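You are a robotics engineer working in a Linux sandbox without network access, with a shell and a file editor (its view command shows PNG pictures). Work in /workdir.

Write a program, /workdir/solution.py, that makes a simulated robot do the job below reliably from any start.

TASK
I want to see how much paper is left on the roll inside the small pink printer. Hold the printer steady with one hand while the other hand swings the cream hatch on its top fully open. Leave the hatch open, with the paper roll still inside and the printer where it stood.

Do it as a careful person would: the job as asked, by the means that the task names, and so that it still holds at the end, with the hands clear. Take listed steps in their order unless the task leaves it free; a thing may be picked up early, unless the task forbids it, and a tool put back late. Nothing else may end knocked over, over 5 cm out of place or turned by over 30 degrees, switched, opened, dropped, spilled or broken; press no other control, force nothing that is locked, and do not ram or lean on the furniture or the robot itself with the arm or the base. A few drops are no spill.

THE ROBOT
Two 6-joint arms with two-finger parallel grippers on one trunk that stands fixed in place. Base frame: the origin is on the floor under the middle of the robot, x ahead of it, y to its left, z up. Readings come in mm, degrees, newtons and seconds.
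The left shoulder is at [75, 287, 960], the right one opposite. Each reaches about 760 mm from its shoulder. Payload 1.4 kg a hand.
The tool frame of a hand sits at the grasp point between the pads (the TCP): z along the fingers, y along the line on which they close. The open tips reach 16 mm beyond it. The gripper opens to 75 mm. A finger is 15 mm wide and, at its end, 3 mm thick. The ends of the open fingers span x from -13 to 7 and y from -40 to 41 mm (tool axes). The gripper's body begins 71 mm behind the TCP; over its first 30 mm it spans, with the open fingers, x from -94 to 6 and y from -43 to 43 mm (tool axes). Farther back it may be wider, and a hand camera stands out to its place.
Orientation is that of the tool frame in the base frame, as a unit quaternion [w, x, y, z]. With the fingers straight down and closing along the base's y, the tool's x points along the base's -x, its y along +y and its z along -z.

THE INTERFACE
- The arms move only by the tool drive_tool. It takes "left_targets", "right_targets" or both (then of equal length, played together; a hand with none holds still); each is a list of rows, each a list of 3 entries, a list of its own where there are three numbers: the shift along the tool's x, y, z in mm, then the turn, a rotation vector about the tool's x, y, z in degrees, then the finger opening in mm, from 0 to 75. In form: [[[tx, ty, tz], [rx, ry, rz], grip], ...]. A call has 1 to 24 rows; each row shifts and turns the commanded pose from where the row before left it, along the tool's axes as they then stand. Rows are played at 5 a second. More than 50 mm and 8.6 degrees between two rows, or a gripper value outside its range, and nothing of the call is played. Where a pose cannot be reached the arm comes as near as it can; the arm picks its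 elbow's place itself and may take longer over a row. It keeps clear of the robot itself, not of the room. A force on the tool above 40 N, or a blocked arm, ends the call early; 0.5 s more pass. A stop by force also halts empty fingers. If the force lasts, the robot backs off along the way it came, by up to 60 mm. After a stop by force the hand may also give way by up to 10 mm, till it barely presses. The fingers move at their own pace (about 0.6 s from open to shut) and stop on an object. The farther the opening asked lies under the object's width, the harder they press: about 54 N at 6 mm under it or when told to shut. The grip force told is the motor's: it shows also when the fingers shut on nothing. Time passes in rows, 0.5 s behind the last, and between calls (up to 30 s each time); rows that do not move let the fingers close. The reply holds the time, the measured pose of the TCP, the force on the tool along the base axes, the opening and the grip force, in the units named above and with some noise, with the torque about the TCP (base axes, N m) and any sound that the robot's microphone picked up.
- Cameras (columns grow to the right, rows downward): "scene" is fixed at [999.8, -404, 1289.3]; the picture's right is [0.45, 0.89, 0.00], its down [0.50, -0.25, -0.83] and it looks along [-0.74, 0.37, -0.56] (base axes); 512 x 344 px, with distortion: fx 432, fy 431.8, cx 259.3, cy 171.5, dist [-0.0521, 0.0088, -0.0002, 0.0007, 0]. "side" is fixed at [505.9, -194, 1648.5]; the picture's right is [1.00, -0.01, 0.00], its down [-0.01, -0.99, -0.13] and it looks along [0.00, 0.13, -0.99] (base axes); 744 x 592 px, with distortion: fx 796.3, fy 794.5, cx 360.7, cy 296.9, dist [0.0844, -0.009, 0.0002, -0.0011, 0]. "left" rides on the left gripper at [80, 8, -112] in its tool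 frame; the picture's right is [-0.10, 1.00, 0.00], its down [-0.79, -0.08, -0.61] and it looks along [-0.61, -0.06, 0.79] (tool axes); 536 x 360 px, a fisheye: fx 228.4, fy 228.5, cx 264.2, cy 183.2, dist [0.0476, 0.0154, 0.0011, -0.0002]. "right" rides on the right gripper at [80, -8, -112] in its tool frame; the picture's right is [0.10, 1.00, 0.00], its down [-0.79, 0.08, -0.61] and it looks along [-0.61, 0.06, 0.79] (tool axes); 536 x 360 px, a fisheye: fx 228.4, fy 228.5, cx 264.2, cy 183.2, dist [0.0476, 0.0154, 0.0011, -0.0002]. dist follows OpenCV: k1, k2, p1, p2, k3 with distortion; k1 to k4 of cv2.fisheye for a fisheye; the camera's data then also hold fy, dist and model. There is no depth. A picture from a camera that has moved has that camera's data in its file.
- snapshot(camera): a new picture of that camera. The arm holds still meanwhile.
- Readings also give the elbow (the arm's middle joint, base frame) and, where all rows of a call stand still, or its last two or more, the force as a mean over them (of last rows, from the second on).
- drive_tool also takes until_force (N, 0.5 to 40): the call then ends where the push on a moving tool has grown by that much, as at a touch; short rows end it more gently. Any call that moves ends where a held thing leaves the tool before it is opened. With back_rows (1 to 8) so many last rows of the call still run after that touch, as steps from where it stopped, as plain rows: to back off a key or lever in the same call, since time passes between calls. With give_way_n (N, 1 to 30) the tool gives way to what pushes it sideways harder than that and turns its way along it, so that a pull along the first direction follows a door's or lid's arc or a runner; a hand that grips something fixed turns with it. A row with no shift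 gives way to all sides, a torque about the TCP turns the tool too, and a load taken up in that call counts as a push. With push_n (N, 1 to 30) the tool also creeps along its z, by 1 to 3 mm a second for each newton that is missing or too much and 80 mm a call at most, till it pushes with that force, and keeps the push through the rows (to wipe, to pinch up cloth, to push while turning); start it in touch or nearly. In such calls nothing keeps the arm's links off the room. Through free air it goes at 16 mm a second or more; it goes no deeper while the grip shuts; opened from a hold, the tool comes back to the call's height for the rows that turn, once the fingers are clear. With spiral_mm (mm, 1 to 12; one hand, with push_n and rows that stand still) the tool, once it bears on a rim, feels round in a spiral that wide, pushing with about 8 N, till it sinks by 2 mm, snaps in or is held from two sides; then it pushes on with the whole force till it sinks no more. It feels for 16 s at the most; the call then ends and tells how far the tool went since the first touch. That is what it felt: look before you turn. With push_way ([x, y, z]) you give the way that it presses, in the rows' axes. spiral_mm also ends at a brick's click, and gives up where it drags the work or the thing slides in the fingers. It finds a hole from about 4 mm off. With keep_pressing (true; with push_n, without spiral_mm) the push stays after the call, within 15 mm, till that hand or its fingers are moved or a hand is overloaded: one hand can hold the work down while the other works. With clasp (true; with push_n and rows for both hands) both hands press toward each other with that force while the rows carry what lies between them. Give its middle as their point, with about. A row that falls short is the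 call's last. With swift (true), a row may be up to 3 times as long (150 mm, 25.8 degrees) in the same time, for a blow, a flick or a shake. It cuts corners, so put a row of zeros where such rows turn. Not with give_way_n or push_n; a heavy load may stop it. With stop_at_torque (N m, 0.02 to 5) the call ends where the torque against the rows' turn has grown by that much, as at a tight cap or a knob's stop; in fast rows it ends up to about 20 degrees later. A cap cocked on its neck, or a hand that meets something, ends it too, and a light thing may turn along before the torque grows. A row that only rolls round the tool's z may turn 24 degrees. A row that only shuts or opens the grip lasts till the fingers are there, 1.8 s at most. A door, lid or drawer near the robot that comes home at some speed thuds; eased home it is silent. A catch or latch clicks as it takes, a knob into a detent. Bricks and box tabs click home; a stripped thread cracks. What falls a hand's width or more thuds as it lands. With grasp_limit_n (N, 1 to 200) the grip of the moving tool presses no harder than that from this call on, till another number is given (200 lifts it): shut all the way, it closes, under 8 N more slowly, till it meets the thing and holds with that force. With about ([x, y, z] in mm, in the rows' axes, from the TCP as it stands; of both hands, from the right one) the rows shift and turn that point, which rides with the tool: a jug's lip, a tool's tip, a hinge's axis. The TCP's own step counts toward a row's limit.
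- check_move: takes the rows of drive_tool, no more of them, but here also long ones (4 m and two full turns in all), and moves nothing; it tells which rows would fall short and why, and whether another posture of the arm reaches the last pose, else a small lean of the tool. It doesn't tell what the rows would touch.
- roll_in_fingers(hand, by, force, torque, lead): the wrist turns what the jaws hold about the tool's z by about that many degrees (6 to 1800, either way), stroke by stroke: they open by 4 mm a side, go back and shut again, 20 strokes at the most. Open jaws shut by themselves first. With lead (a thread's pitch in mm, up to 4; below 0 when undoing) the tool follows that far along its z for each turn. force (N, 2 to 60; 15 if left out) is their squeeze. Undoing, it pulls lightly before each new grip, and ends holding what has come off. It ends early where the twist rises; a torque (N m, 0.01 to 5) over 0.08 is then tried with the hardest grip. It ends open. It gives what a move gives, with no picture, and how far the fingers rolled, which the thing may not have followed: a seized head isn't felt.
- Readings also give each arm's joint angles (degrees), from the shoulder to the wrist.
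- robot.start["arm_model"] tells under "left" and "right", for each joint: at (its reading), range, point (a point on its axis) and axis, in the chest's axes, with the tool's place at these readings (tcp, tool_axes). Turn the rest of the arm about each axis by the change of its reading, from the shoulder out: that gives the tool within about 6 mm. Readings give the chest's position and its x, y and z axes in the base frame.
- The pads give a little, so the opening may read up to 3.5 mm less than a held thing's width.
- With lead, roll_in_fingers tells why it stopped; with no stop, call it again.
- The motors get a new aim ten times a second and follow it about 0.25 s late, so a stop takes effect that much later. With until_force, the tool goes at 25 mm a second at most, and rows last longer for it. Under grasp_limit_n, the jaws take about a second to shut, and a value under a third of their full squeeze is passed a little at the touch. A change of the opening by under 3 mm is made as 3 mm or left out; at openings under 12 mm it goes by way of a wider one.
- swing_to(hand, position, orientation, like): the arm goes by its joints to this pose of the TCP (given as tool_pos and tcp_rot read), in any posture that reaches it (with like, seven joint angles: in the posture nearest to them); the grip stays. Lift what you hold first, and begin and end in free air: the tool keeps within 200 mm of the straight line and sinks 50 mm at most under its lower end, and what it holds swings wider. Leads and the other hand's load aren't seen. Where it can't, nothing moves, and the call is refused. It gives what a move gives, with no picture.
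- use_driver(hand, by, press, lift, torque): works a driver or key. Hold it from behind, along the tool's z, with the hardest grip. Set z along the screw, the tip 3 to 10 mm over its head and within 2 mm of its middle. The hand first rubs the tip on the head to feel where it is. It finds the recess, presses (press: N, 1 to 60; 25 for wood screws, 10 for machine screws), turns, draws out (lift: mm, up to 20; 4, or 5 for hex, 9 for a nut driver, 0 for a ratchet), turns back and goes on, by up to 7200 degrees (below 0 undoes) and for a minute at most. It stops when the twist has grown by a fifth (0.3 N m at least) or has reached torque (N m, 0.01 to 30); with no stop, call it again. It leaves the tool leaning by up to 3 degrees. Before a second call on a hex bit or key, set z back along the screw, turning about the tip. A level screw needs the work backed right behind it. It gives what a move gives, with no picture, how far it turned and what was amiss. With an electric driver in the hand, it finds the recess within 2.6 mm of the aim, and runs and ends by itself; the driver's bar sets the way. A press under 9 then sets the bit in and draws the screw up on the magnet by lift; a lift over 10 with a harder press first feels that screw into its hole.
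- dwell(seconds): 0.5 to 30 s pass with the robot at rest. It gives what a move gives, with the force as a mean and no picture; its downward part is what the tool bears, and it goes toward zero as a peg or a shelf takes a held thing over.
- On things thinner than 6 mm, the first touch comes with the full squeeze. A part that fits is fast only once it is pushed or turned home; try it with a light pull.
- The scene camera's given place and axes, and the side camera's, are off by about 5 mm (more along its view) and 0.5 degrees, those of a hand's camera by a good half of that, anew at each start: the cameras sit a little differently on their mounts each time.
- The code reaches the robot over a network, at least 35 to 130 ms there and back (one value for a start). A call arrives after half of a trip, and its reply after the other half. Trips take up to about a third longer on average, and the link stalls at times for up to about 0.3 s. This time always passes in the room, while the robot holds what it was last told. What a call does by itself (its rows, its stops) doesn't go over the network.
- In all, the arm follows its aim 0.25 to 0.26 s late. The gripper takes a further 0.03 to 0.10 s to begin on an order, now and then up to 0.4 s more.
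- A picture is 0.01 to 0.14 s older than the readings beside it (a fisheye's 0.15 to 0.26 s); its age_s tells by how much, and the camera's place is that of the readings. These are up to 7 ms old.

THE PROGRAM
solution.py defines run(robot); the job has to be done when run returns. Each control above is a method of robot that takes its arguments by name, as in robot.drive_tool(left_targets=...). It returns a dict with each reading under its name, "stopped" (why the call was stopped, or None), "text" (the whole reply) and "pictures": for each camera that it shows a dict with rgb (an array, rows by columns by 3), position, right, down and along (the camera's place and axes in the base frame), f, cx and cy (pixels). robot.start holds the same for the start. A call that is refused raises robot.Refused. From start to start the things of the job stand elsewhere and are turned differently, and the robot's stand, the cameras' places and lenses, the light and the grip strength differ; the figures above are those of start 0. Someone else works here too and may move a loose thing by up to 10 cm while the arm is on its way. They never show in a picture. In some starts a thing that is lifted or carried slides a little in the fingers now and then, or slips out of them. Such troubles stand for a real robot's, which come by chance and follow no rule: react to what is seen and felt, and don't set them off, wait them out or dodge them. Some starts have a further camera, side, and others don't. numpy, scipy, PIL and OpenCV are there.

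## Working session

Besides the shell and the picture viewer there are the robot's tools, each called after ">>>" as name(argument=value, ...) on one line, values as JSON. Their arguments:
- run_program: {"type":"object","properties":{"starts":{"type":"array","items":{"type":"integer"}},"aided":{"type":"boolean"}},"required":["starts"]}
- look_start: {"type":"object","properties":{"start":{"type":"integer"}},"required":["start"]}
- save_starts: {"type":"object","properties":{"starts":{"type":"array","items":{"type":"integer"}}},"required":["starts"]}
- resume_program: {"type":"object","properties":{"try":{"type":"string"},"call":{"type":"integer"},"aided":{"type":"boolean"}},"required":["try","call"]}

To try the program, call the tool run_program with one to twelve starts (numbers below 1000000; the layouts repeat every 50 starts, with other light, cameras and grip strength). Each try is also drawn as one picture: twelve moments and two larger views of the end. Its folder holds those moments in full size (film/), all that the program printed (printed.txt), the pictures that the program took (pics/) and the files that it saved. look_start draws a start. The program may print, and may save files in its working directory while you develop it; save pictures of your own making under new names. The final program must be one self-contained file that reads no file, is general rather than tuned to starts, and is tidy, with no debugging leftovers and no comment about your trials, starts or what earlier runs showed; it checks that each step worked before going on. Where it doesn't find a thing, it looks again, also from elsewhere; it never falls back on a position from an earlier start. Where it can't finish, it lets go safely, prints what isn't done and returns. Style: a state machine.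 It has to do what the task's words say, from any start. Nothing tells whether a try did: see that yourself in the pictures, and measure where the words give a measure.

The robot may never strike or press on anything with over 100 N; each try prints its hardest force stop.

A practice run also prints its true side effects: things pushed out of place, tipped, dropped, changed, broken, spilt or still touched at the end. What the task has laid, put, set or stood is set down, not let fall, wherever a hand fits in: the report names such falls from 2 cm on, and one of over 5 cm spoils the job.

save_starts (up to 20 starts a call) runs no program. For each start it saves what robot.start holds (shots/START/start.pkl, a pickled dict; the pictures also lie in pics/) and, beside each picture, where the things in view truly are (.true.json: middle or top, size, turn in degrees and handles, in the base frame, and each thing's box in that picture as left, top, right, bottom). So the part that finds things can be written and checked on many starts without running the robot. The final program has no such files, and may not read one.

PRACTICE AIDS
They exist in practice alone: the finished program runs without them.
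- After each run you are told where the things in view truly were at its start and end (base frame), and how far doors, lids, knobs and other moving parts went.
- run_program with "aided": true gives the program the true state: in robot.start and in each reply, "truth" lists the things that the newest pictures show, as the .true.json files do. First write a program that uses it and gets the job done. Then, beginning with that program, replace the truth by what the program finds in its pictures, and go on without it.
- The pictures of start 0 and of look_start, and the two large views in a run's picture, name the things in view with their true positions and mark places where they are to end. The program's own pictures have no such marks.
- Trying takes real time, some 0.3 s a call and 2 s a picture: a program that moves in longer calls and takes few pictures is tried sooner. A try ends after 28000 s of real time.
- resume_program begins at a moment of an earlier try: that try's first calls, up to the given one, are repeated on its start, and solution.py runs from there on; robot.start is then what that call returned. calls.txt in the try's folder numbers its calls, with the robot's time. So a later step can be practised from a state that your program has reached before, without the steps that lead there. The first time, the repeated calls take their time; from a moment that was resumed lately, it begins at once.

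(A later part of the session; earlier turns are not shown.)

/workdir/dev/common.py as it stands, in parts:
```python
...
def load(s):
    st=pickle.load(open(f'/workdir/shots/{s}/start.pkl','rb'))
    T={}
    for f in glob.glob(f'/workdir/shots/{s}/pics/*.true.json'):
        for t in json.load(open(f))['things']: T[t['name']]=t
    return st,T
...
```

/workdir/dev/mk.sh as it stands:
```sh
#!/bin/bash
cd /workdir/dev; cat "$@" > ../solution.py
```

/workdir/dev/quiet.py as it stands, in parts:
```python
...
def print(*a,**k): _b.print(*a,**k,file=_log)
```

```bash
cd /workdir; cat src/e_move.py src/f_job.py src/z_dev.py src/x1.py src/x2.py; cat dev/ed.py dev/lg.sh dev/base.py dev/common.py
```

```text
# ---------------------------------------------------------------------------- moving

class Trouble(Exception):
    """A step did not work."""


class Rig:
    """The robot with its newest readings and its two hands."""

    def __init__(self, robot):
        self.robot, self.reading = robot, robot.start
        self.hands = {side: Hand(self, side) for side in ("left", "right")}
        self.fixed_cameras = [name for name in robot.start["pictures"] if name not in self.hands]

    def play(self, hand, rows):
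        """Plays rows. A call that ends early leaves both hands aiming at where they stand."""
        before = {other: other.q for other in self.hands.values()}
        self.reading = self.robot.drive_tool(**{hand.side + "_targets": rows})
        reason = self.reading["stopped"] or next((key for key in self.reading if "out of reach" in key), None)
        if self.reading["stopped"]:
            for other, q in before.items():
                other.command, other.load = q, 0.0
        if reason:
            hand.command = hand.q
            raise Trouble(reason)

    def view(self, camera):
        view = View(self.robot.snapshot(camera=camera)["pictures"][camera])
        if camera in self.hands:
            view.pose = self.hands[camera].pose @ self.hands[camera].mount
        DEV.view(camera, view) #dev
        return view

    def balls(self):
        """Both hands and forearms, in the printer frame."""
        return np.vstack([hand.balls() for hand in self.hands.values()])


class Hand:
    """One arm in motion. Its readings are a little off, so it keeps its own pose of the printer."""

    def __init__(self, rig, side):
        self.rig, self.side, self.arm = rig, side, Arm(rig.reading, side)
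        self.command, self.opening, self.load = self.q, min(self.width, 75.0), 0.0
        self.mount = camera_mount(View(rig.reading["pictures"][side]), self.pose, self.opening)
        self.printer = Frame(np.eye(3), [2000, 0, TABLE_Z])
        self.rest = self.arm.joints(Frame(aim(0, 20), self.arm.base + [260, 0, 30]))

    @property
    def pose(self):
        w, x, y, z = self.rig.reading[self.side + "_tcp_rot"]
        R = Rotation.from_quat([x, y, z, w]).as_matrix()
        return Frame.placing(R, -TIP, np.array(self.rig.reading[self.side + "_tool_pos"]))

    @property
    def local(self):
        return self.printer.inverse() @ self.pose

    @property
    def q(self):
        return self.arm.joints(self.pose)

    @property
    def width(self):
        return self.rig.reading[self.side + "_opening"]

    def balls(self, q=None):
        balls = self.arm.balls(self.q if q is None else q, self.width)
        balls[..., :3] = self.printer.into(balls[..., :3])
        return balls

    def joints_for(self, local):
        q = self.arm.joints(self.printer @ local)
        if np.min(self.arm.margin(q)) < 0:
            raise Trouble(f"the {self.side} arm does not reach")
        return q

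    def drive(self, *waypoints, opening=None, step=40.0, wait=0):
        """Moves the command along straight lines in joint space, at most step mm a row."""
        if opening is not None:
            self.opening = opening
        path = [self.command]
        for q in waypoints:
            probe = self.arm.hand(np.linspace(path[-1], q, 21))
            shift = np.linalg.norm(np.diff(probe.out(-TIP), axis=0), axis=1).max()
            twist = np.linalg.norm(rotvec(probe.R[1:] @ probe.R[:-1].swapaxes(1, 2)), axis=1).max()
            path += list(np.linspace(path[-1], q, int(20 * max(shift / step, twist / 7.5)) + 2)[1:])
        path = np.array(path + path[-1:] * wait)
        if self.arm.margin(path[-1]) < -2:
            raise Trouble(f"the {self.side} arm is at the end of its reach")
        poses = self.arm.hand(path)
        tcp = poses.out(-TIP)
        rows = [[((tcp[i + 1] - tcp[i]) @ R).tolist(), rotvec(R.T @ poses.R[i + 1]).tolist(), float(self.opening)]
                for i, R in enumerate(poses.R[:-1])]
        for first in range(0, len(rows), 24):
            self.rig.play(self, rows[first:first + 24])
            self.command = path[min(first + 24, len(rows))]

    def move(self, *poses, **options):
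        """Moves through poses given in the printer frame."""
        self.drive(*(self.joints_for(pose) for pose in poses), **options)

    def set_opening(self, opening):
        self.drive(opening=opening, wait=3)

    def exert(self, q, force, torque=np.zeros(3), step=15.0):
        """Pushes from the posture q with a force given in the printer frame."""
        self.drive(q + self.arm.give(q, self.printer.R @ force, self.printer.R @ torque), step=step, wait=1)
        self.load = np.linalg.norm(force)

    def relax(self):
        """Takes all load off the hand."""
        self.drive(self.q, step=25.0)
        self.load = 0.0

    def look(self, angle=0.0, search=False):
        """Corrects this hand's pose of the printer with its camera. Tells whether it saw it."""
        view, blocks, balls = self.rig.view(self.side), CASE + hatch_blocks(angle), self.rig.balls()
        fits = [fit_printer(view, self.printer, blocks, balls)]
        if search or fits[0][1] < 0.7:
            fits.append(search_nearby(view, self.printer, blocks, balls))
        printer, quality = max(fits, key=lambda fit: fit[1])
        DEV.look(self, printer, [f[1] for f in fits]) #dev
        if quality > GOOD_FIT:
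            self.printer = printer
        return quality > GOOD_FIT

    def settle(self, goal, tolerance):
        """Brings the fingertips to a pose in spite of the joints' friction. Tells whether it did."""
        q = self.joints_for(goal)
        for attempt in range(10):
            self.drive(self.command + q - self.q, step=15.0)
            DEV.say('   settle', self.local.p - goal.p, rotvec(self.local.R @ goal.R.T), self.command - self.q) #dev
            if (abs(self.local.p - goal.p) < np.multiply(tolerance, 1 + 0.1 * attempt)).all():
                return True
        return False

    def land(self, goal, tolerance):
        """Sets the fingertips down lightly at a pose."""
        for _ in range(3):
            self.settle(goal.shifted(6 * Z), (2.0, 2.0, 3.5))
            if self.settle(goal, tolerance):
                return
        raise Trouble(f"the {self.side} fingers did not come down at their place")


# ---------------------------------------------------------------------------- the job

class Job:
    """The state machine: each state is a method that returns the next one."""

    def __init__(self, robot):
        self.rig = Rig(robot)
        self.hands = self.rig.hands
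        self.angle = 0.0

    def travel(self, hand, q):
        other = next(h for h in self.hands.values() if h is not hand).balls()
        lifted = [hand.arm.joints(hand.arm.hand(j).shifted(70 * Z)) for j in (hand.command, q)]
        routes = []
        for via in ([], lifted[1:], lifted[:1], lifted, [hand.rest], [lifted[0], hand.rest, lifted[1]]):
            stops = [hand.command, *via, q]
            path = np.vstack([np.linspace(a, b, 25)[1:] for a, b in zip(stops, stops[1:])])
            balls = hand.balls(path)
            centres = balls[..., :3]
            near = np.minimum(distance_to(BODY + CONTROLS, centres), centres[..., 2] - 25)
            if self.angle > 0:
                near = np.minimum(near, distance_to_sweep(centres))
            if hand.arm.margin(path).min() > 0:
                routes.append((min((near - balls[..., 3]).min(), gap(balls, other).min(), 25) - len(via), stops[1:]))
        DEV.say('   routes', [round(r[0]) for r in routes]) #dev
        clearance, stops = max(routes, key=lambda route: route[0], default=(-np.inf, None))
        if clearance < 0:
            raise Trouble(f"no free way for the {hand.side} arm")
        hand.drive(*stops)

    def find(self):
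        for hand in self.hands.values():
            self.travel(hand, hand.rest)
        fits = [search_table(self.rig.view(c), CASE + hatch_blocks(self.angle), np.zeros((0, 4))) for c in self.rig.fixed_cameras]
        printer, quality = max(fits, key=lambda fit: fit[1])
        if quality < GOOD_FIT:
            raise Trouble("printer not found")
        for hand in self.hands.values():
            hand.printer = printer
        return self.choose

    def choose(self):
        self.plan = make_plan({s: h.arm for s, h in self.hands.items()}, {s: h.printer for s, h in self.hands.items()})
        self.opener, self.holder = self.hands[self.plan.opener], self.hands[self.plan.holder]
        DEV.plan(self.plan) #dev
        return self.hold

    def hold(self):
        hand, goal = self.holder, self.plan.hold
        hand.opening = 0.0
        self.travel(hand, hand.joints_for(hover(goal)))
        if not hand.look(self.angle, search=True):
            return self.find
        hand.move(goal.shifted(18 * Z))
        if not hand.look(self.angle):
            raise Trouble("lost")
        hand.land(goal, (1.5, 1.5, 1.2))
        self.contact = hand.q
        hand.exert(self.contact, -HARDEST_HOLD * Z)
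        hand.look(self.angle)
        DEV.hook('held', self) #dev
        return self.pry

    def pry(self):
        hand, swing = self.opener, self.plan.swing
        ramp = OPT.get('ramp', 30)
        t = ramp if swing.heading > 0 else 90 - ramp
        goal = pinch_pose(swing.heading, (t, t), 0.0)
        goal = goal.shifted((OPT.get('toe', 21.3) - goal.out(TOE)[1]) * Y)
        hand.opening = PINCH_OPENING
        self.travel(hand, hand.joints_for(hover(goal)))
        if not hand.look(self.angle, search=True):
            raise Trouble("lost")
        hand.move(goal.shifted(18 * Z))
        hand.look(self.angle)
        hand.land(goal, (2.0, 0.6, 0.6))
        hand.look(self.angle)
        hand.settle(goal, (2.0, 0.6, 0.6))
        hand.exert(hand.q, -2 * Z)
        hand.set_opening(18.0)
        hand.look(self.angle) #dev
        q, start = hand.q, hand.local
        self.grip = start.into(TAB)
        pivot = start.out(TOE) + 4 * Z
        for rock in range(0, 31, 3):
            hand.exert(hand.joints_for(Frame.placing(turn(X, rock), pivot, pivot) @ start), 5 * Z)
            self.rig.view('scene'); DEV.say('   pry', rock, 'got %.1f' % rotvec(hand.local.R @ start.R.T)[0], hand.local.out(self.grip), hand.width, DEV.truth()) #dev
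            if self.tab_angle() > 10:
                break
            if rock % 6 == 0: keep = hand.printer; hand.look(0.); hand.printer = keep
        return self.swing

    def pinch(self):
        hand, swing = self.opener, self.plan.swing
        goal = pinch_pose(swing.heading, swing.tilts, self.angle)
        hand.move(goal.shifted(18 * Z), opening=PINCH_OPENING, wait=1)
        hand.look(self.angle)
        hand.land(goal.shifted(-1.5 * Z), (2.0, 1.2, 1.2))
        hand.set_opening(18.0)
        hand.look(self.angle) #dev
        if abs(hand.width - TAB_WIDTH + 1) > 3:
            raise Trouble("the fingers missed the tab")
        self.grip = hand.local.into(hatch_at(self.angle).out(TAB))
        return self.swing

    def tab_angle(self):
        return hinge_angle(self.opener.local.out(self.grip)) - hinge_angle(TAB)

    def unlatch(self):
        q = self.opener.q
        for pull in np.arange(2, HARDEST_PULL + 1, 2):
            if self.holder.load < min(1.2 * pull + 5, HARDEST_HOLD):
                self.holder.exert(self.contact, -min(1.2 * pull + 10, HARDEST_HOLD) * Z)
            self.opener.exert(q, pull * Z)
            DEV.pull(self, pull) #dev
            if self.tab_angle() > 22:
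                return self.swing
        raise Trouble("the catch did not give")

    def swing(self):
        hand, swing = self.opener, self.plan.swing
        hand.relax()
        DEV.hook('relaxed', self) #dev
        for _ in range(10):
            angle, tab = self.tab_angle(), hand.local.out(self.grip)
            lead = np.clip(HATCH_STOP - 8 - angle, 8, 25)
            R = pinch_pose(swing.heading, swing.tilts, angle + lead).R
            q = hand.arm.joints(hand.printer @ Frame.placing(R, self.grip, hatch_at(lead).out(tab)))
            q = q + hand.arm.give(q, 1.5 * hand.printer.R @ hatch_at(angle + lead).R @ Z)
            if hand.arm.margin(q) < 1 or (swing.end < HATCH_STOP and angle + lead > swing.end + 5):
                break
            hand.drive(q, step=8.0)
            DEV.pull(self, 0) #dev
            if self.tab_angle() - angle < 3:
                break
        self.angle = min(self.tab_angle(), HATCH_STOP)
        return self.let_go

    def let_go(self):
        hand = self.opener
        hand.relax()
        hand.set_opening(PINCH_OPENING)
        here = hand.local
        hand.move(here.shifted(15 * hatch_at(self.angle).R @ -Y), hover(here), step=15.0)
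        DEV.hook('let_go', self) #dev
        return self.withdraw

    def withdraw(self):
        self.travel(self.opener, self.opener.rest)
        self.holder.relax()
        self.holder.move(self.plan.hold.shifted(15 * Z), hover(self.plan.hold), step=15.0)
        self.travel(self.holder, self.holder.rest)
        DEV.hook('end', self) #dev


def run(robot):
    robot = DEV.wrap(robot) #dev
    job = Job(robot)
    DEV.job = job #dev
    state = job.find
    try:
        for i in range(30):
            DEV.say('STATE', state.__name__) #dev
            state = state()
            if not state: break
    except Exception:
        import traceback; DEV.say(traceback.format_exc())
    DEV.save() #dev


import pickle, time
np.set_printoptions(suppress=True, precision=1, linewidth=200)
class Dev:
    def wrap(s, robot):
        s.robot=robot; s.start=robot.start; s.Refused=robot.Refused; s.n=0; s.f=open('log.txt','w',buffering=1); s.views=[]; s.T={}; s.upd(robot.start); s.reads=[]; s.job=None
        s.T0=dict(s.T); s.aided=bool(s.T); s.seen=set()
        if OPT.get('noside'):
            s.start=dict(s.start); s.start['pictures']={k:v for k,v in s.start['pictures'].items() if k!='side'}
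        return s
    def upd(s,r):
        t=r.get('truth')
        if isinstance(t,dict): t=t.get('things',t)
        if t: s.T.update({x['name']:x for x in t})
    def say(s,*a): print(*a,file=s.f)
    def drive_tool(s,**k):
        r=s.robot.drive_tool(**k); s.n+=1; s.reads.append((s.n,{a:b for a,b in r.items() if a not in('pictures','truth','text')}))
        extra=[l for l in r['text'].split('\n') if not l.startswith(('clock','left_','right_','chest','left joints','right joints'))]
        if extra: s.say('   !! #%d'%s.n,extra)
        return r
    def snapshot(s,**k):
        r=s.robot.snapshot(**k); s.n+=1; s.upd(r); return r
    def truth(s):
        p=s.T.get('thermal printer',{}); return 'lid %s %s yaw %s tilt %s'%(s.T.get('thermal printer lid',{}).get('now'),p.get('centre'),p.get('yaw'),p.get('tilt')) if p else ''
    def view(s,c,v):
        j=s.job; import copy; d=dict(v.__dict__); d['image']=np.clip(v.image+.5,0,255).astype(np.uint8); d['pose']=(v.pose.R,v.pose.p)
        pr=j.hands[c].printer if c in j.hands else None
        s.views.append(dict(n=s.n,cam=c,view=d,balls=j.rig.balls(),printer=pr and (pr.R,pr.p),T=dict(s.T),angle=j.angle))
    def force(s,h):
        t=STIFFNESS*np.radians(h.command-h.q); w=1/np.array([.5,.7,.7,.15,.1,.1])
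        return h.printer.R.T@np.linalg.lstsq(h.arm.levers(h.q)*w[:,None],t*w,rcond=None)[0]
    def look(s,h,pr,q):
        s.say('   #%d look'%s.n,h.side,['%.2f'%x for x in q],'shift',h.printer.into(pr.out(TOP_MIDDLE))-TOP_MIDDLE,'rot',rotvec(h.printer.R.T@pr.R),'tip',pr.into(h.pose.p),'toe',pr.into(h.pose.out(TOE)),s.truth())
    def plan(s,p):
        z=p.hold.R[:,2]; s.say('   plan',p.opener,p.swing.heading,p.swing.tilts,p.swing.end,'hold',p.hold.p,'az %.0f tilt %.0f'%(np.degrees(np.arctan2(z[1],z[0])),np.degrees(np.arccos(-z[2]))),'score %.0f'%p.score)
    def pull(s,j,F):
        a=j.tab_angle(); t=''
        if s.aided and (a>22 or F>=20 or F==10): j.rig.view('scene'); t=s.truth()
        x=j.opener.local.out(j.grip)
        s.say('   #%d pull'%s.n,F,'ang %.1f r %.1f x %.1f'%(a,np.linalg.norm((x-HINGE)[1:]),x[0]),'F',s.force(j.opener),'w',j.opener.width,'| H',s.force(j.holder),j.holder.local.p-j.plan.hold.p,t)
    def allcams(s,j):
        for c in [*j.rig.fixed_cameras,'left','right']: j.rig.view(c)
        s.say('   #%d cams'%s.n,s.truth())
    def hook(s,name,j):
        if name in HOOKS: HOOKS[name](j)
    def save(s):
        s.say('clock',s.reads[-1][1]['clock'],'calls',s.n); pickle.dump(dict(views=s.views,reads=s.reads),open('log.pkl','wb'))
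DEV=Dev(); HOOKS={}; OPT={}
def _held(j):
    # does the robot's own clearance check use the holder's true pose or its command?
    h=j.opener; sw=j.plan.swing; goal=pinch_pose(sw.heading,sw.tilts,0.)
    h.opening=PINCH_OPENING; j.travel(h,h.joints_for(hover(goal)))
    c=h.arm.hand(h.command); g=h.printer@goal; d=unit((j.holder.pose.p-g.p)*[1,1,0])*4
    rows=[[((g.p-c.p)@c.R).tolist(),[0,0,0],40.]]+[[(d@c.R).tolist(),[0,0,0],40.]]*16
    r=DEV.robot.check_move(**{h.side+'_targets':rows}); DEV.n+=1; DEV.say(r['text'][:900])
    ob=j.holder.arm.balls(j.holder.q,0)
    DEV.say([round(gap(h.arm.balls(h.arm.joints(g.shifted(k*d)),40),ob)) for k in range(17)])
HOOKS.update(held=_held,let_go=DEV.allcams,end=DEV.allcams)
HOOKS.update(let_go=DEV.allcams,end=DEV.allcams)
def sub(f,a,b):
    f='/workdir/src/'+f; s=open(f).read(); assert s.count(a)==1,(f,a,s.count(a)); open(f,'w').write(s.replace(a,b))
def between(f,a,b,new):
    f='/workdir/src/'+f; s=open(f).read(); i=s.index(a); j=s.index(b,i+1) if b else len(s); open(f,'w').write(s[:i]+new+s[j:])
#!/bin/bash
for r in "$@"; do echo "== $r"; grep -v -e routes ${NOS:+-e settle} /workdir/runs/$r/log.txt | grep -v -e '^ *~' -e '^ *\^' | sed 's/  */ /g; s/\.0,/,/g' | cut -c1-230; done
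import pickle,sys,time,glob
from common import load,frame,loadpic
for f in ('a_head','b_vis','c_arm','d_plan'): exec(''.join(l for l in open(f'/workdir/src/{f}.py') if '#dev' not in l))
np.set_printoptions(suppress=True,precision=1,linewidth=200)
def hpose(r,h):
    w,x,y,z=r[h+'_tcp_rot']; return Frame.placing(Rotation.from_quat([x,y,z,w]).as_matrix(),-TIP,np.array(r[h+'_tool_pos']))
def mkview(d):
    v=View.__new__(View); v.__dict__.update(d); v.image=v.image.astype(np.float32); v.pose=Frame(*d['pose']); return v
import pickle, json, glob, os, numpy as np, cv2
def load(s):
    st=pickle.load(open(f'/workdir/shots/{s}/start.pkl','rb'))
    T={}
    for f in glob.glob(f'/workdir/shots/{s}/pics/*.true.json'):
        for t in json.load(open(f))['things']: T[t['name']]=t
    return st,T
def project(cam,P):
    P=np.asarray(P,float)-np.asarray(cam['position'])
    x=P@np.asarray(cam['right']);y=P@np.asarray(cam['down']);z=P@np.asarray(cam['along'])
    d=cam.get('dist'); fy=cam.get('fy',cam['f'])
    if cam.get('model')=='fisheye':
        r=np.hypot(x,y); th=np.arctan2(r,z); t2=th*th
        td=th*(1+t2*(d[0]+t2*(d[1]+t2*(d[2]+t2*d[3]))))
        s=td/np.maximum(r,1e-9); u=x*s; v=y*s
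    else:
        a=x/z;b=y/z;r2=a*a+b*b
        k=1+r2*(d[0]+r2*(d[1]+r2*d[4]))
        u=a*k+2*d[2]*a*b+d[3]*(r2+2*a*a); v=b*k+d[2]*(r2+2*b*b)+2*d[3]*a*b
    return np.stack([cam['f']*u+cam['cx'],fy*v+cam['cy']],-1)
def frame(T):
    p=T['thermal printer']; a=np.radians(p['yaw'])
    R=np.array([[np.cos(a),-np.sin(a),0],[np.sin(a),np.cos(a),0],[0,0,1]])
    o=np.array([p['centre'][0],p['centre'][1],p['foot_top_z'][0]])
    return o,R
def loadpic(path):
    cam=json.load(open(path.replace('.png','.json')))
    cam['rgb']=cv2.imread(path)[...,::-1].copy()
    for k in ('position','right','down','along','dist'): cam[k]=np.array(cam[k],float)
    return cam
```

```bash
cd /workdir; cat src/mk.sh; cat dev/tplan.py; cat dev/tile.py; cat shots/0/pics/000_scene.true.json | head -c 3000; echo; ls runs/010_start3 runs/008_start3; cat runs/008_start3/log.txt | grep -v settle | cut -c1-220
```

```text
#!/bin/bash
# mk.sh [hookfile]  -> dev build ;  mk.sh final -> clean build
cd /workdir/src
if [ "$1" = final ]; then cat a_head.py b_vis.py c_arm.py d_plan.py e_move.py f_job.py | grep -v '#dev' > ../solution.py
else cat a_head.py b_vis.py c_arm.py d_plan.py e_move.py f_job.py z_dev.py "$@" > ../solution.py; fi
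python3 -m py_compile ../solution.py && wc -l ../solution.py
from common import load,frame
import time,sys
for f in ('a_head','c_arm','d_plan'): exec(open(f'/workdir/src/{f}.py').read())
np.set_printoptions(suppress=True,precision=0,linewidth=200)
st,_=load(0); arms={h:Arm(st,h) for h in ('left','right')}
for a in arms.values(): print(a.links,a.base,a.wrist,a.middle,a.travel)
for s in range(35):
    o,P=frame(load(s)[1]); pr=Frame(P,o); t=time.time(); p=make_plan(arms,dict(left=pr,right=pr)); t=time.time()-t
    if p is None: print(s,None); continue
    z=p.hold.R[:,2]; a=arms[p.holder]; q=a.joints(pr@p.hold)
    gl=[gap(a.balls(q+a.give(q,-f*Z),0),p.swing.swept) for f in (8,16,32)]
    q0=arms[p.opener].joints(pr@pinch_pose(p.swing.heading,p.swing.tilts,np.array([0,p.swing.end])))
    print(s,o[:2],round(np.degrees(np.arctan2(P[1,0],P[0,0]))),p.opener,p.swing[:3],'sl',arms[p.opener].slack(q0),'| hold',p.hold.p[:2],'az %.0f tilt %.0f xz %.1f'%(np.degrees(np.arctan2(z[1],z[0])),np.degrees(np.arccos(-z[2])),p.hold.R[2,0]),'sl %.0f'%a.slack(q),q,'gap %.0f'%p.info,np.array(gl),'sc %.0f t %.1f'%(p.score,t))
import cv2, numpy as np, sys
# tile.py out cols size file[:cx,cy,half] ...
out=sys.argv[1]; cols=int(sys.argv[2]); W,H=map(int,sys.argv[3].split('x')); ims=[]
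for a in sys.argv[4:]:
    f,_,c=a.partition(':'); im=cv2.imread(f)
    if c:
        cx,cy,h=map(float,c.split(','))
    else: cx,cy,h=im.shape[1]/2,im.shape[0]/2,im.shape[1]/2
    s=W/2/h
    im=cv2.warpAffine(im,np.array([[s,0,W/2-cx*s],[0,s,H/2-cy*s]]),(W,H),flags=cv2.INTER_CUBIC)
    cv2.putText(im,f.split('/')[-1],(3,14),0,0.5,(0,255,255),1); ims.append(im)
while len(ims)%cols: ims.append(np.zeros_like(ims[0]))
cv2.imwrite(out,np.vstack([np.hstack(ims[i:i+cols]) for i in range(0,len(ims),cols)]))
{"time_s": 0.0, "things": [{"name": "thermal printer", "centre": [576.0, -91.0, 778.0], "size": [104.0, 172.0, 57.0], "yaw": -111.0, "tilt": 0, "foot_top_z": [750.0, 807.0], "box": [282, 221, 363, 302]}, {"name": "thermal printer lid", "centre": [629.0, -112.0, 805.0], "handles": [[598.0, -100.0, 806.0]], "moves": "turns", "axis": [0.36, 0.93, 0.0], "pivot": [656.0, -122.0, 803.0], "now": -0.0, "shut_open": [0.0, 105.0], "box": [293, 245, 359, 279]}, {"name": "thermal printer power switch", "centre": [553.0, -103.0, 805.0], "handles": [[553.0, -103.0, 806.0]], "moves": "slides", "axis": [-0.36, -0.93, 0.0], "now": 0.0, "shut_open": [0.0, 10.0], "box": [301, 227, 307, 232]}, {"name": "print key", "centre": [562.0, -86.0, 802.0], "handles": [[562.0, -86.0, 804.0]], "moves": "slides", "axis": [0.0, 0.0, -1.0], "now": -0.0, "shut_open": [0.0, 2.0], "box": [311, 228, 319, 235]}, {"name": "thermal printer design dial", "centre": [574.0, -60.0, 807.0], "handles": [[574.0, -60.0, 808.0]], "moves": "turns", "axis": [0.0, 0.0, -1.0], "pivot": [574.0, -60.0, 802.0], "now": -0.0, "shut_open": [-45.0, 45.0], "box": [326, 223, 338, 236]}]}
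runs/008_start3:
calls.txt
film
film.png
log.pkl
log.txt
pics
printed.txt
solution.py

runs/010_start3:
calls.txt
film
film.png
log.pkl
log.txt
pics
printed.txt
solution.py
STATE find
   routes [25, 24, 24]
   routes [25, 24, 24]
STATE choose
   plan right -90 (43, 43) 105.0 hold [40.6  7.7 54.2] az 180 tilt 58 score 54
STATE hold
   routes [25, 24, 24, 23, 24, 22]
   #6 look left ['0.11', '0.81'] shift [ -9.3 -12.4  -0.7] rot [-8.6  0.7 -5.3] tip [ 72.2  15.1 128.7] toe [ 71.6  21.7 129.6] lid -0.0 [609.0, 58.0, 778.0] yaw 105.0 tilt 0
   #8 look left ['0.88'] shift [ 3.2  2.3 -2.9] rot [-0.3  0.1  0.1] tip [37.5  4.9 82.5] toe [37.4 11.6 82.5] lid -0.0 [609.0, 58.0, 778.0] yaw 105.0 tilt 0
   land [-0.6  0.3 -0.8] 12.7
   #14 look left ['0.91'] shift [ 4.2  3.1 -5.8] rot [ 0.1 -0.9  0.5] tip [37.5  4.8 53.4] toe [37.5 11.5 53.3] lid -0.0 [609.0, 58.0, 778.0] yaw 105.0 tilt 0
   routes [25, 24, 24, 23, 24, 22]
right hand would fall short: row 13, 14, 15, 16, 17 (row 13: the arm is stretched; short by 5.0 mm and 0.0 degrees; no clear posture reaches the last pose from here; it does with the tool turned by [21.0, -16.0, 14.0] de
[25, 21, 18, 15, 12, 9, 6, 3, 0, -2, -5, -6, -5, -4, -5, -5, -5]
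STATE pinch
   routes [25, 24, 24, 23, 24, 22]
   #18 look right ['0.92', '0.92'] shift [ -2.5 -15.3   0. ] rot [-0.8 -0.8 -0.6] tip [  3.6  51.  130.6] toe [  3.4  56.  126.1] lid -0.0 [609.0, 58.0, 778.0] yaw 105.0 tilt 0
   #20 look right ['0.83'] shift [-1.8 -1.7  1.4] rot [-0.6 -0.1 -0.1] tip [ 2.3 23.2 75.3] toe [ 2.3 28.2 70.7] lid -0.0 [609.0, 58.0, 778.0] yaw 105.0 tilt 0
   land [ 0.7 -2.   2.1] 8.7
   land [ 0.4 -1.6 -0.5] 10.1
   land [ 0.8 -3.1 -0.6] 14.1
   land [-2.3  1.5  1.4] -0.6
   land [-2.2  1.5  0.8] 2.8
   land [-1.9  1.   0.2] 6.1
   land [-1.5  0.3 -0.1] 9.8
   #39 look right ['0.73'] shift [ 0.9  1.  -0.7] rot [ 0.2 -0.   0.2] tip [-0.2 19.4 57.3] toe [-0.1 24.2 52.6] lid -0.0 [609.0, 58.0, 779.0] yaw 105.0 tilt 0
STATE unlatch
   #40 pull 2.0 ang 1.2 r 60.3 x -0.1 F [0.1 0.  1.8] w 27.0 | H [ -0.    0.3 -13.3] [-3.3 -3.  -0.6] 
   #41 pull 4.0 ang 1.7 r 60.6 x -0.0 F [0.1 0.  3.7] w 27.0 | H [ -0.    0.3 -13.3] [-3.3 -3.  -0.6] 
   #42 pull 6.0 ang 2.2 r 60.6 x 0.7 F [-0.1  0.3  5.7] w 27.0 | H [ -0.1   0.3 -13.3] [-3.2 -3.  -0.6] 
   #44 pull 8.0 ang 3.3 r 62.0 x -0.5 F [-0.   0.5  7.6] w 27.0 | H [  0.1   0.2 -18.6] [-2.6 -2.7 -2.4] 
   #46 pull 10.0 ang 3.6 r 62.3 x -0.2 F [-0.   0.4  9.6] w 27.0 | H [  0.1   0.2 -18.6] [-2.6 -2.7 -2.4] lid 0.1 [609.0, 58.0, 779.0] yaw 105.0 tilt 0
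   #47 pull 12.0 ang 4.5 r 62.7 x 0.4 F [ 0.   0.3 11.3] w 27.0 | H [  0.1   0.2 -18.6] [-2.6 -2.7 -2.4] 
   #49 pull 14.0 ang 5.2 r 63.1 x 0.8 F [ 0.1  0.3 13.1] w 27.0 | H [  0.2   0.3 -25.5] [-1.8 -1.7 -5.3] 
   #50 pull 16.0 ang 6.2 r 64.1 x 0.2 F [ 0.2  0.5 14.9] w 27.0 | H [  0.2   0.3 -25.5] [-1.7 -1.8 -5.3] 
   !! #51 ['stopped in row 3 (right hand): the held thing left the tool; the commanded pose is now the measured one']
Traceback (most recent call last):
  File "solution.py", line 941, in run
    state = state()
  File "solution.py", line 891, in unlatch
    self.opener.exert(q, pull * Z)
    ~~~~~~~~~~~~~~~~~^^^^^^^^^^^^^
  File "solution.py", line 751, in exert
    self.drive(q + self.arm.give(q, self.printer.R @ force), step=15.0, wait=1)
    ~~~~~~~~~~^^^^^^^^^^^^^^^^^^^^^^^^^^^^^^^^^^^^^^^^^^^^^^^^^^^^^^^^^^^^^^^^^
  File "solution.py", line 739, in drive
    self.rig.play(self, rows[first:first + 24])
    ~~~~~~~~~~~~~^^^^^^^^^^^^^^^^^^^^^^^^^^^^^^
  File "solution.py", line 668, in play
    raise Trouble(reason)
<run_path>.Trouble: stopped in row 3 (right hand): the held thing left the tool; the commanded pose is now the measured one

clock 53.7 calls 51
```

View /workdir/start0/pics/000_scene.png

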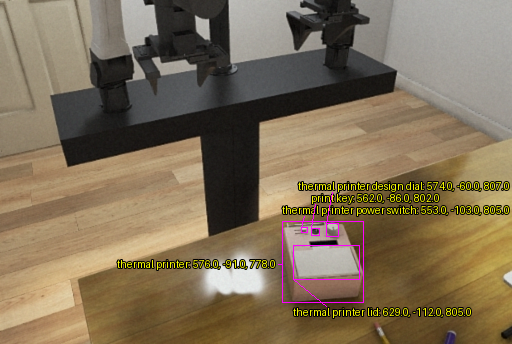

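```bash
cd /workdir/dev; python3 -c "import mujoco" 2>&1 | tail -1; nproc; cat > t.py <<'E'
from base import *
for r in ('008_start3','008_start11','010_start3','010_start11'):
    L=pickle.load(open(f'../runs/{r}/log.pkl','rb'))
    print(r,[(n,round(np.linalg.norm(d['left_force'])),round(np.linalg.norm(d['right_force']))) for n,d in L['reads'] if max(np.linalg.norm(d['left_force']),np.linalg.norm(d['right_force']))>17][:14])
E
python3 t.py; ls ../runs/007_start24 ../runs/007_start24/pics | head -40; grep -v -e settle -e land ../runs/008_start11/log.txt | cut -c1-200 | head -40
```

```text
2
008_start3 [(43, 19, 7), (44, 18, 11), (45, 19, 10), (47, 19, 12), (48, 25, 13), (49, 24, 13), (50, 25, 14)]
008_start11 [(49, 19, 6), (50, 19, 7), (51, 18, 11), (53, 18, 11)]
010_start3 [(19, 18, 2), (21, 19, 9), (23, 18, 12), (25, 18, 4), (26, 19, 4), (27, 19, 2), (28, 18, 4), (29, 19, 5), (30, 18, 1), (31, 18, 6), (32, 18, 2), (33, 18, 1), (34, 18, 1), (36, 19, 4)]
010_start11 [(11, 18, 3), (13, 18, 2), (15, 18, 9), (17, 18, 4), (18, 17, 2), (19, 18, 5), (21, 18, 5), (22, 18, 5), (23, 18, 7), (25, 18, 3), (26, 18, 6), (27, 18, 7), (28, 19, 9), (29, 18, 3)]
../runs/007_start24:
calls.txt
film
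film.png
log.pkl
log.txt
pics
printed.txt
solution.py

../runs/007_start24/pics:
000_left.json
000_left.png
000_right.json
000_right.png
000_scene.json
000_scene.png
000_side.json
000_side.png
003_right.json
003_right.png
006_right.json
006_right.png
015_right.json
015_right.png
017_right.json
017_right.png
019_right.json
019_right.png
022_right.json
022_right.png
025_left.json
025_left.png
028_left.json
028_left.png
032_left.json
032_left.png
034_left.json
034_left.png
037_left.json
STATE find
   routes [25, 24, 24]
   routes [25, 24, 24]
STATE choose
   plan right 90 (36, 44) 105.0 hold [-39.1  10.5  54.4] az -12 tilt 68 score 51
STATE hold
   routes [25, 24, 24, 23, 24, 22]
   #6 look left ['0.88', '0.88'] shift [ 0.5 -0.5  5.6] rot [-2.1 -0.3  1.2] tip [-60.6  17.7 117.4] toe [-59.1  24.2 117.5] lid -0.0 [500.0, -41.0, 778.0] yaw -32.0 tilt 0
   #8 look left ['0.92'] shift [-0.6  1.5  0.2] rot [-0.1 -0.1  0.1] tip [-39.6  11.   74.2] toe [-38.2  17.5  74.3] lid -0.0 [500.0, -41.0, 778.0] yaw -32.0 tilt 0
   #30 look left ['0.19', '0.83'] shift [ -4.   -0.2 -10.1] rot [-0.6  1.6 -0.4] tip [-36.1   7.8  53.8] toe [-34.7  14.3  53.9] lid -0.0 [500.0, -41.0, 778.0] yaw -32.0 tilt 0
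   routes [25, 24, 24, 23, 24, 22]
every row is in reach
[18, 14, 10, 7, 3, 0, -3, -5, -7, -10, -9, -7, -10, -12, -13, -12, -11]
STATE pinch
   routes [25, 24, 24, 23, 24, 22]
   #34 look right ['0.90', '0.90'] shift [ 3.9  0.6 -5.6] rot [-2.9 -0.9  0.3] tip [ -0.7   6.2 134.7] toe [ -0.9   0.9 130.5] lid -0.0 [500.0, -41.0, 778.0] yaw -32.0 tilt 0
   #36 look right ['0.84'] shift [-0.9  2.9  2.2] rot [ 0.1 -0.2  0.1] tip [-0.7 22.8 74. ] toe [-0.8 17.4 70.1] lid -0.0 [500.0, -41.0, 778.0] yaw -32.0 tilt 0
   #45 look right ['0.84'] shift [ 0.1  0.5 -0. ] rot [-0.   0.  -0.2] tip [-0.1 29.2 56.1] toe [-0.  23.8 52.2] lid -0.0 [500.0, -41.0, 778.0] yaw -32.0 tilt 0
STATE unlatch
   #46 pull 2.0 ang 0.8 r 59.3 x 0.5 F [-0.1 -0.   1.8] w 27.1 | H [  0.3   0.5 -13.3] [ 3.  -2.7 -0.6] 
   #47 pull 4.0 ang 1.3 r 58.9 x 0.0 F [-0.   0.   3.8] w 27.1 | H [  0.3   0.5 -13.3] [ 3.  -2.7 -0.6] 
   #48 pull 6.0 ang 1.8 r 58.7 x 0.5 F [-0.1 -0.3  5.7] w 27.1 | H [  0.3   0.5 -13.3] [ 3.  -2.7 -0.6] 
   #50 pull 8.0 ang 1.9 r 58.0 x 0.7 F [-0.1 -0.3  7.8] w 27.1 | H [  0.4   0.6 -18.9] [ 1.4 -4.2 -3.7] 
   #52 pull 10.0 ang 2.7 r 57.7 x 1.1 F [-0.1 -0.2  9.6] w 27.1 | H [  0.4   0.6 -18.9] [ 1.4 -4.2 -3.7] lid 0.2 [500.0, -41.0, 779.0] yaw -32.0 tilt 0
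   #53 pull 12.0 ang 3.1 r 57.3 x 1.0 F [-0.1 -0.3 11.6] w 27.1 | H [  0.4   0.6 -18.9] [ 1.4 -4.2 -3.7] 
   !! #54 ['stops so far: 1', 'stopped in row 5 (left hand): the arm was blocked; the commanded pose is now the measured one']
Traceback (most recent call last):
  File "solution.py", line 941, in run
    state = state()
  File "solution.py", line 890, in unlatch
    self.holder.exert(self.contact, -min(1.2 * pull + 10, HARDEST_HOLD) * Z)
    ~~~~~~~~~~~~~~~~~^^^^^^^^^^^^^^^^^^^^^^^^^^^^^^^^^^^^^^^^^^^^^^^^^^^^^^^
  File "solution.py", line 751, in exert
    self.drive(q + self.arm.give(q, self.printer.R @ force), step=15.0, wait=1)
    ~~~~~~~~~~^^^^^^^^^^^^^^^^^^^^^^^^^^^^^^^^^^^^^^^^^^^^^^^^^^^^^^^^^^^^^^^^^
  File "solution.py", line 739, in drive
    self.rig.play(self, rows[first:first + 24])
    ~~~~~~~~~~~~~^^^^^^^^^^^^^^^^^^^^^^^^^^^^^^
  File "solution.py", line 668, in play
    raise Trouble(reason)
```

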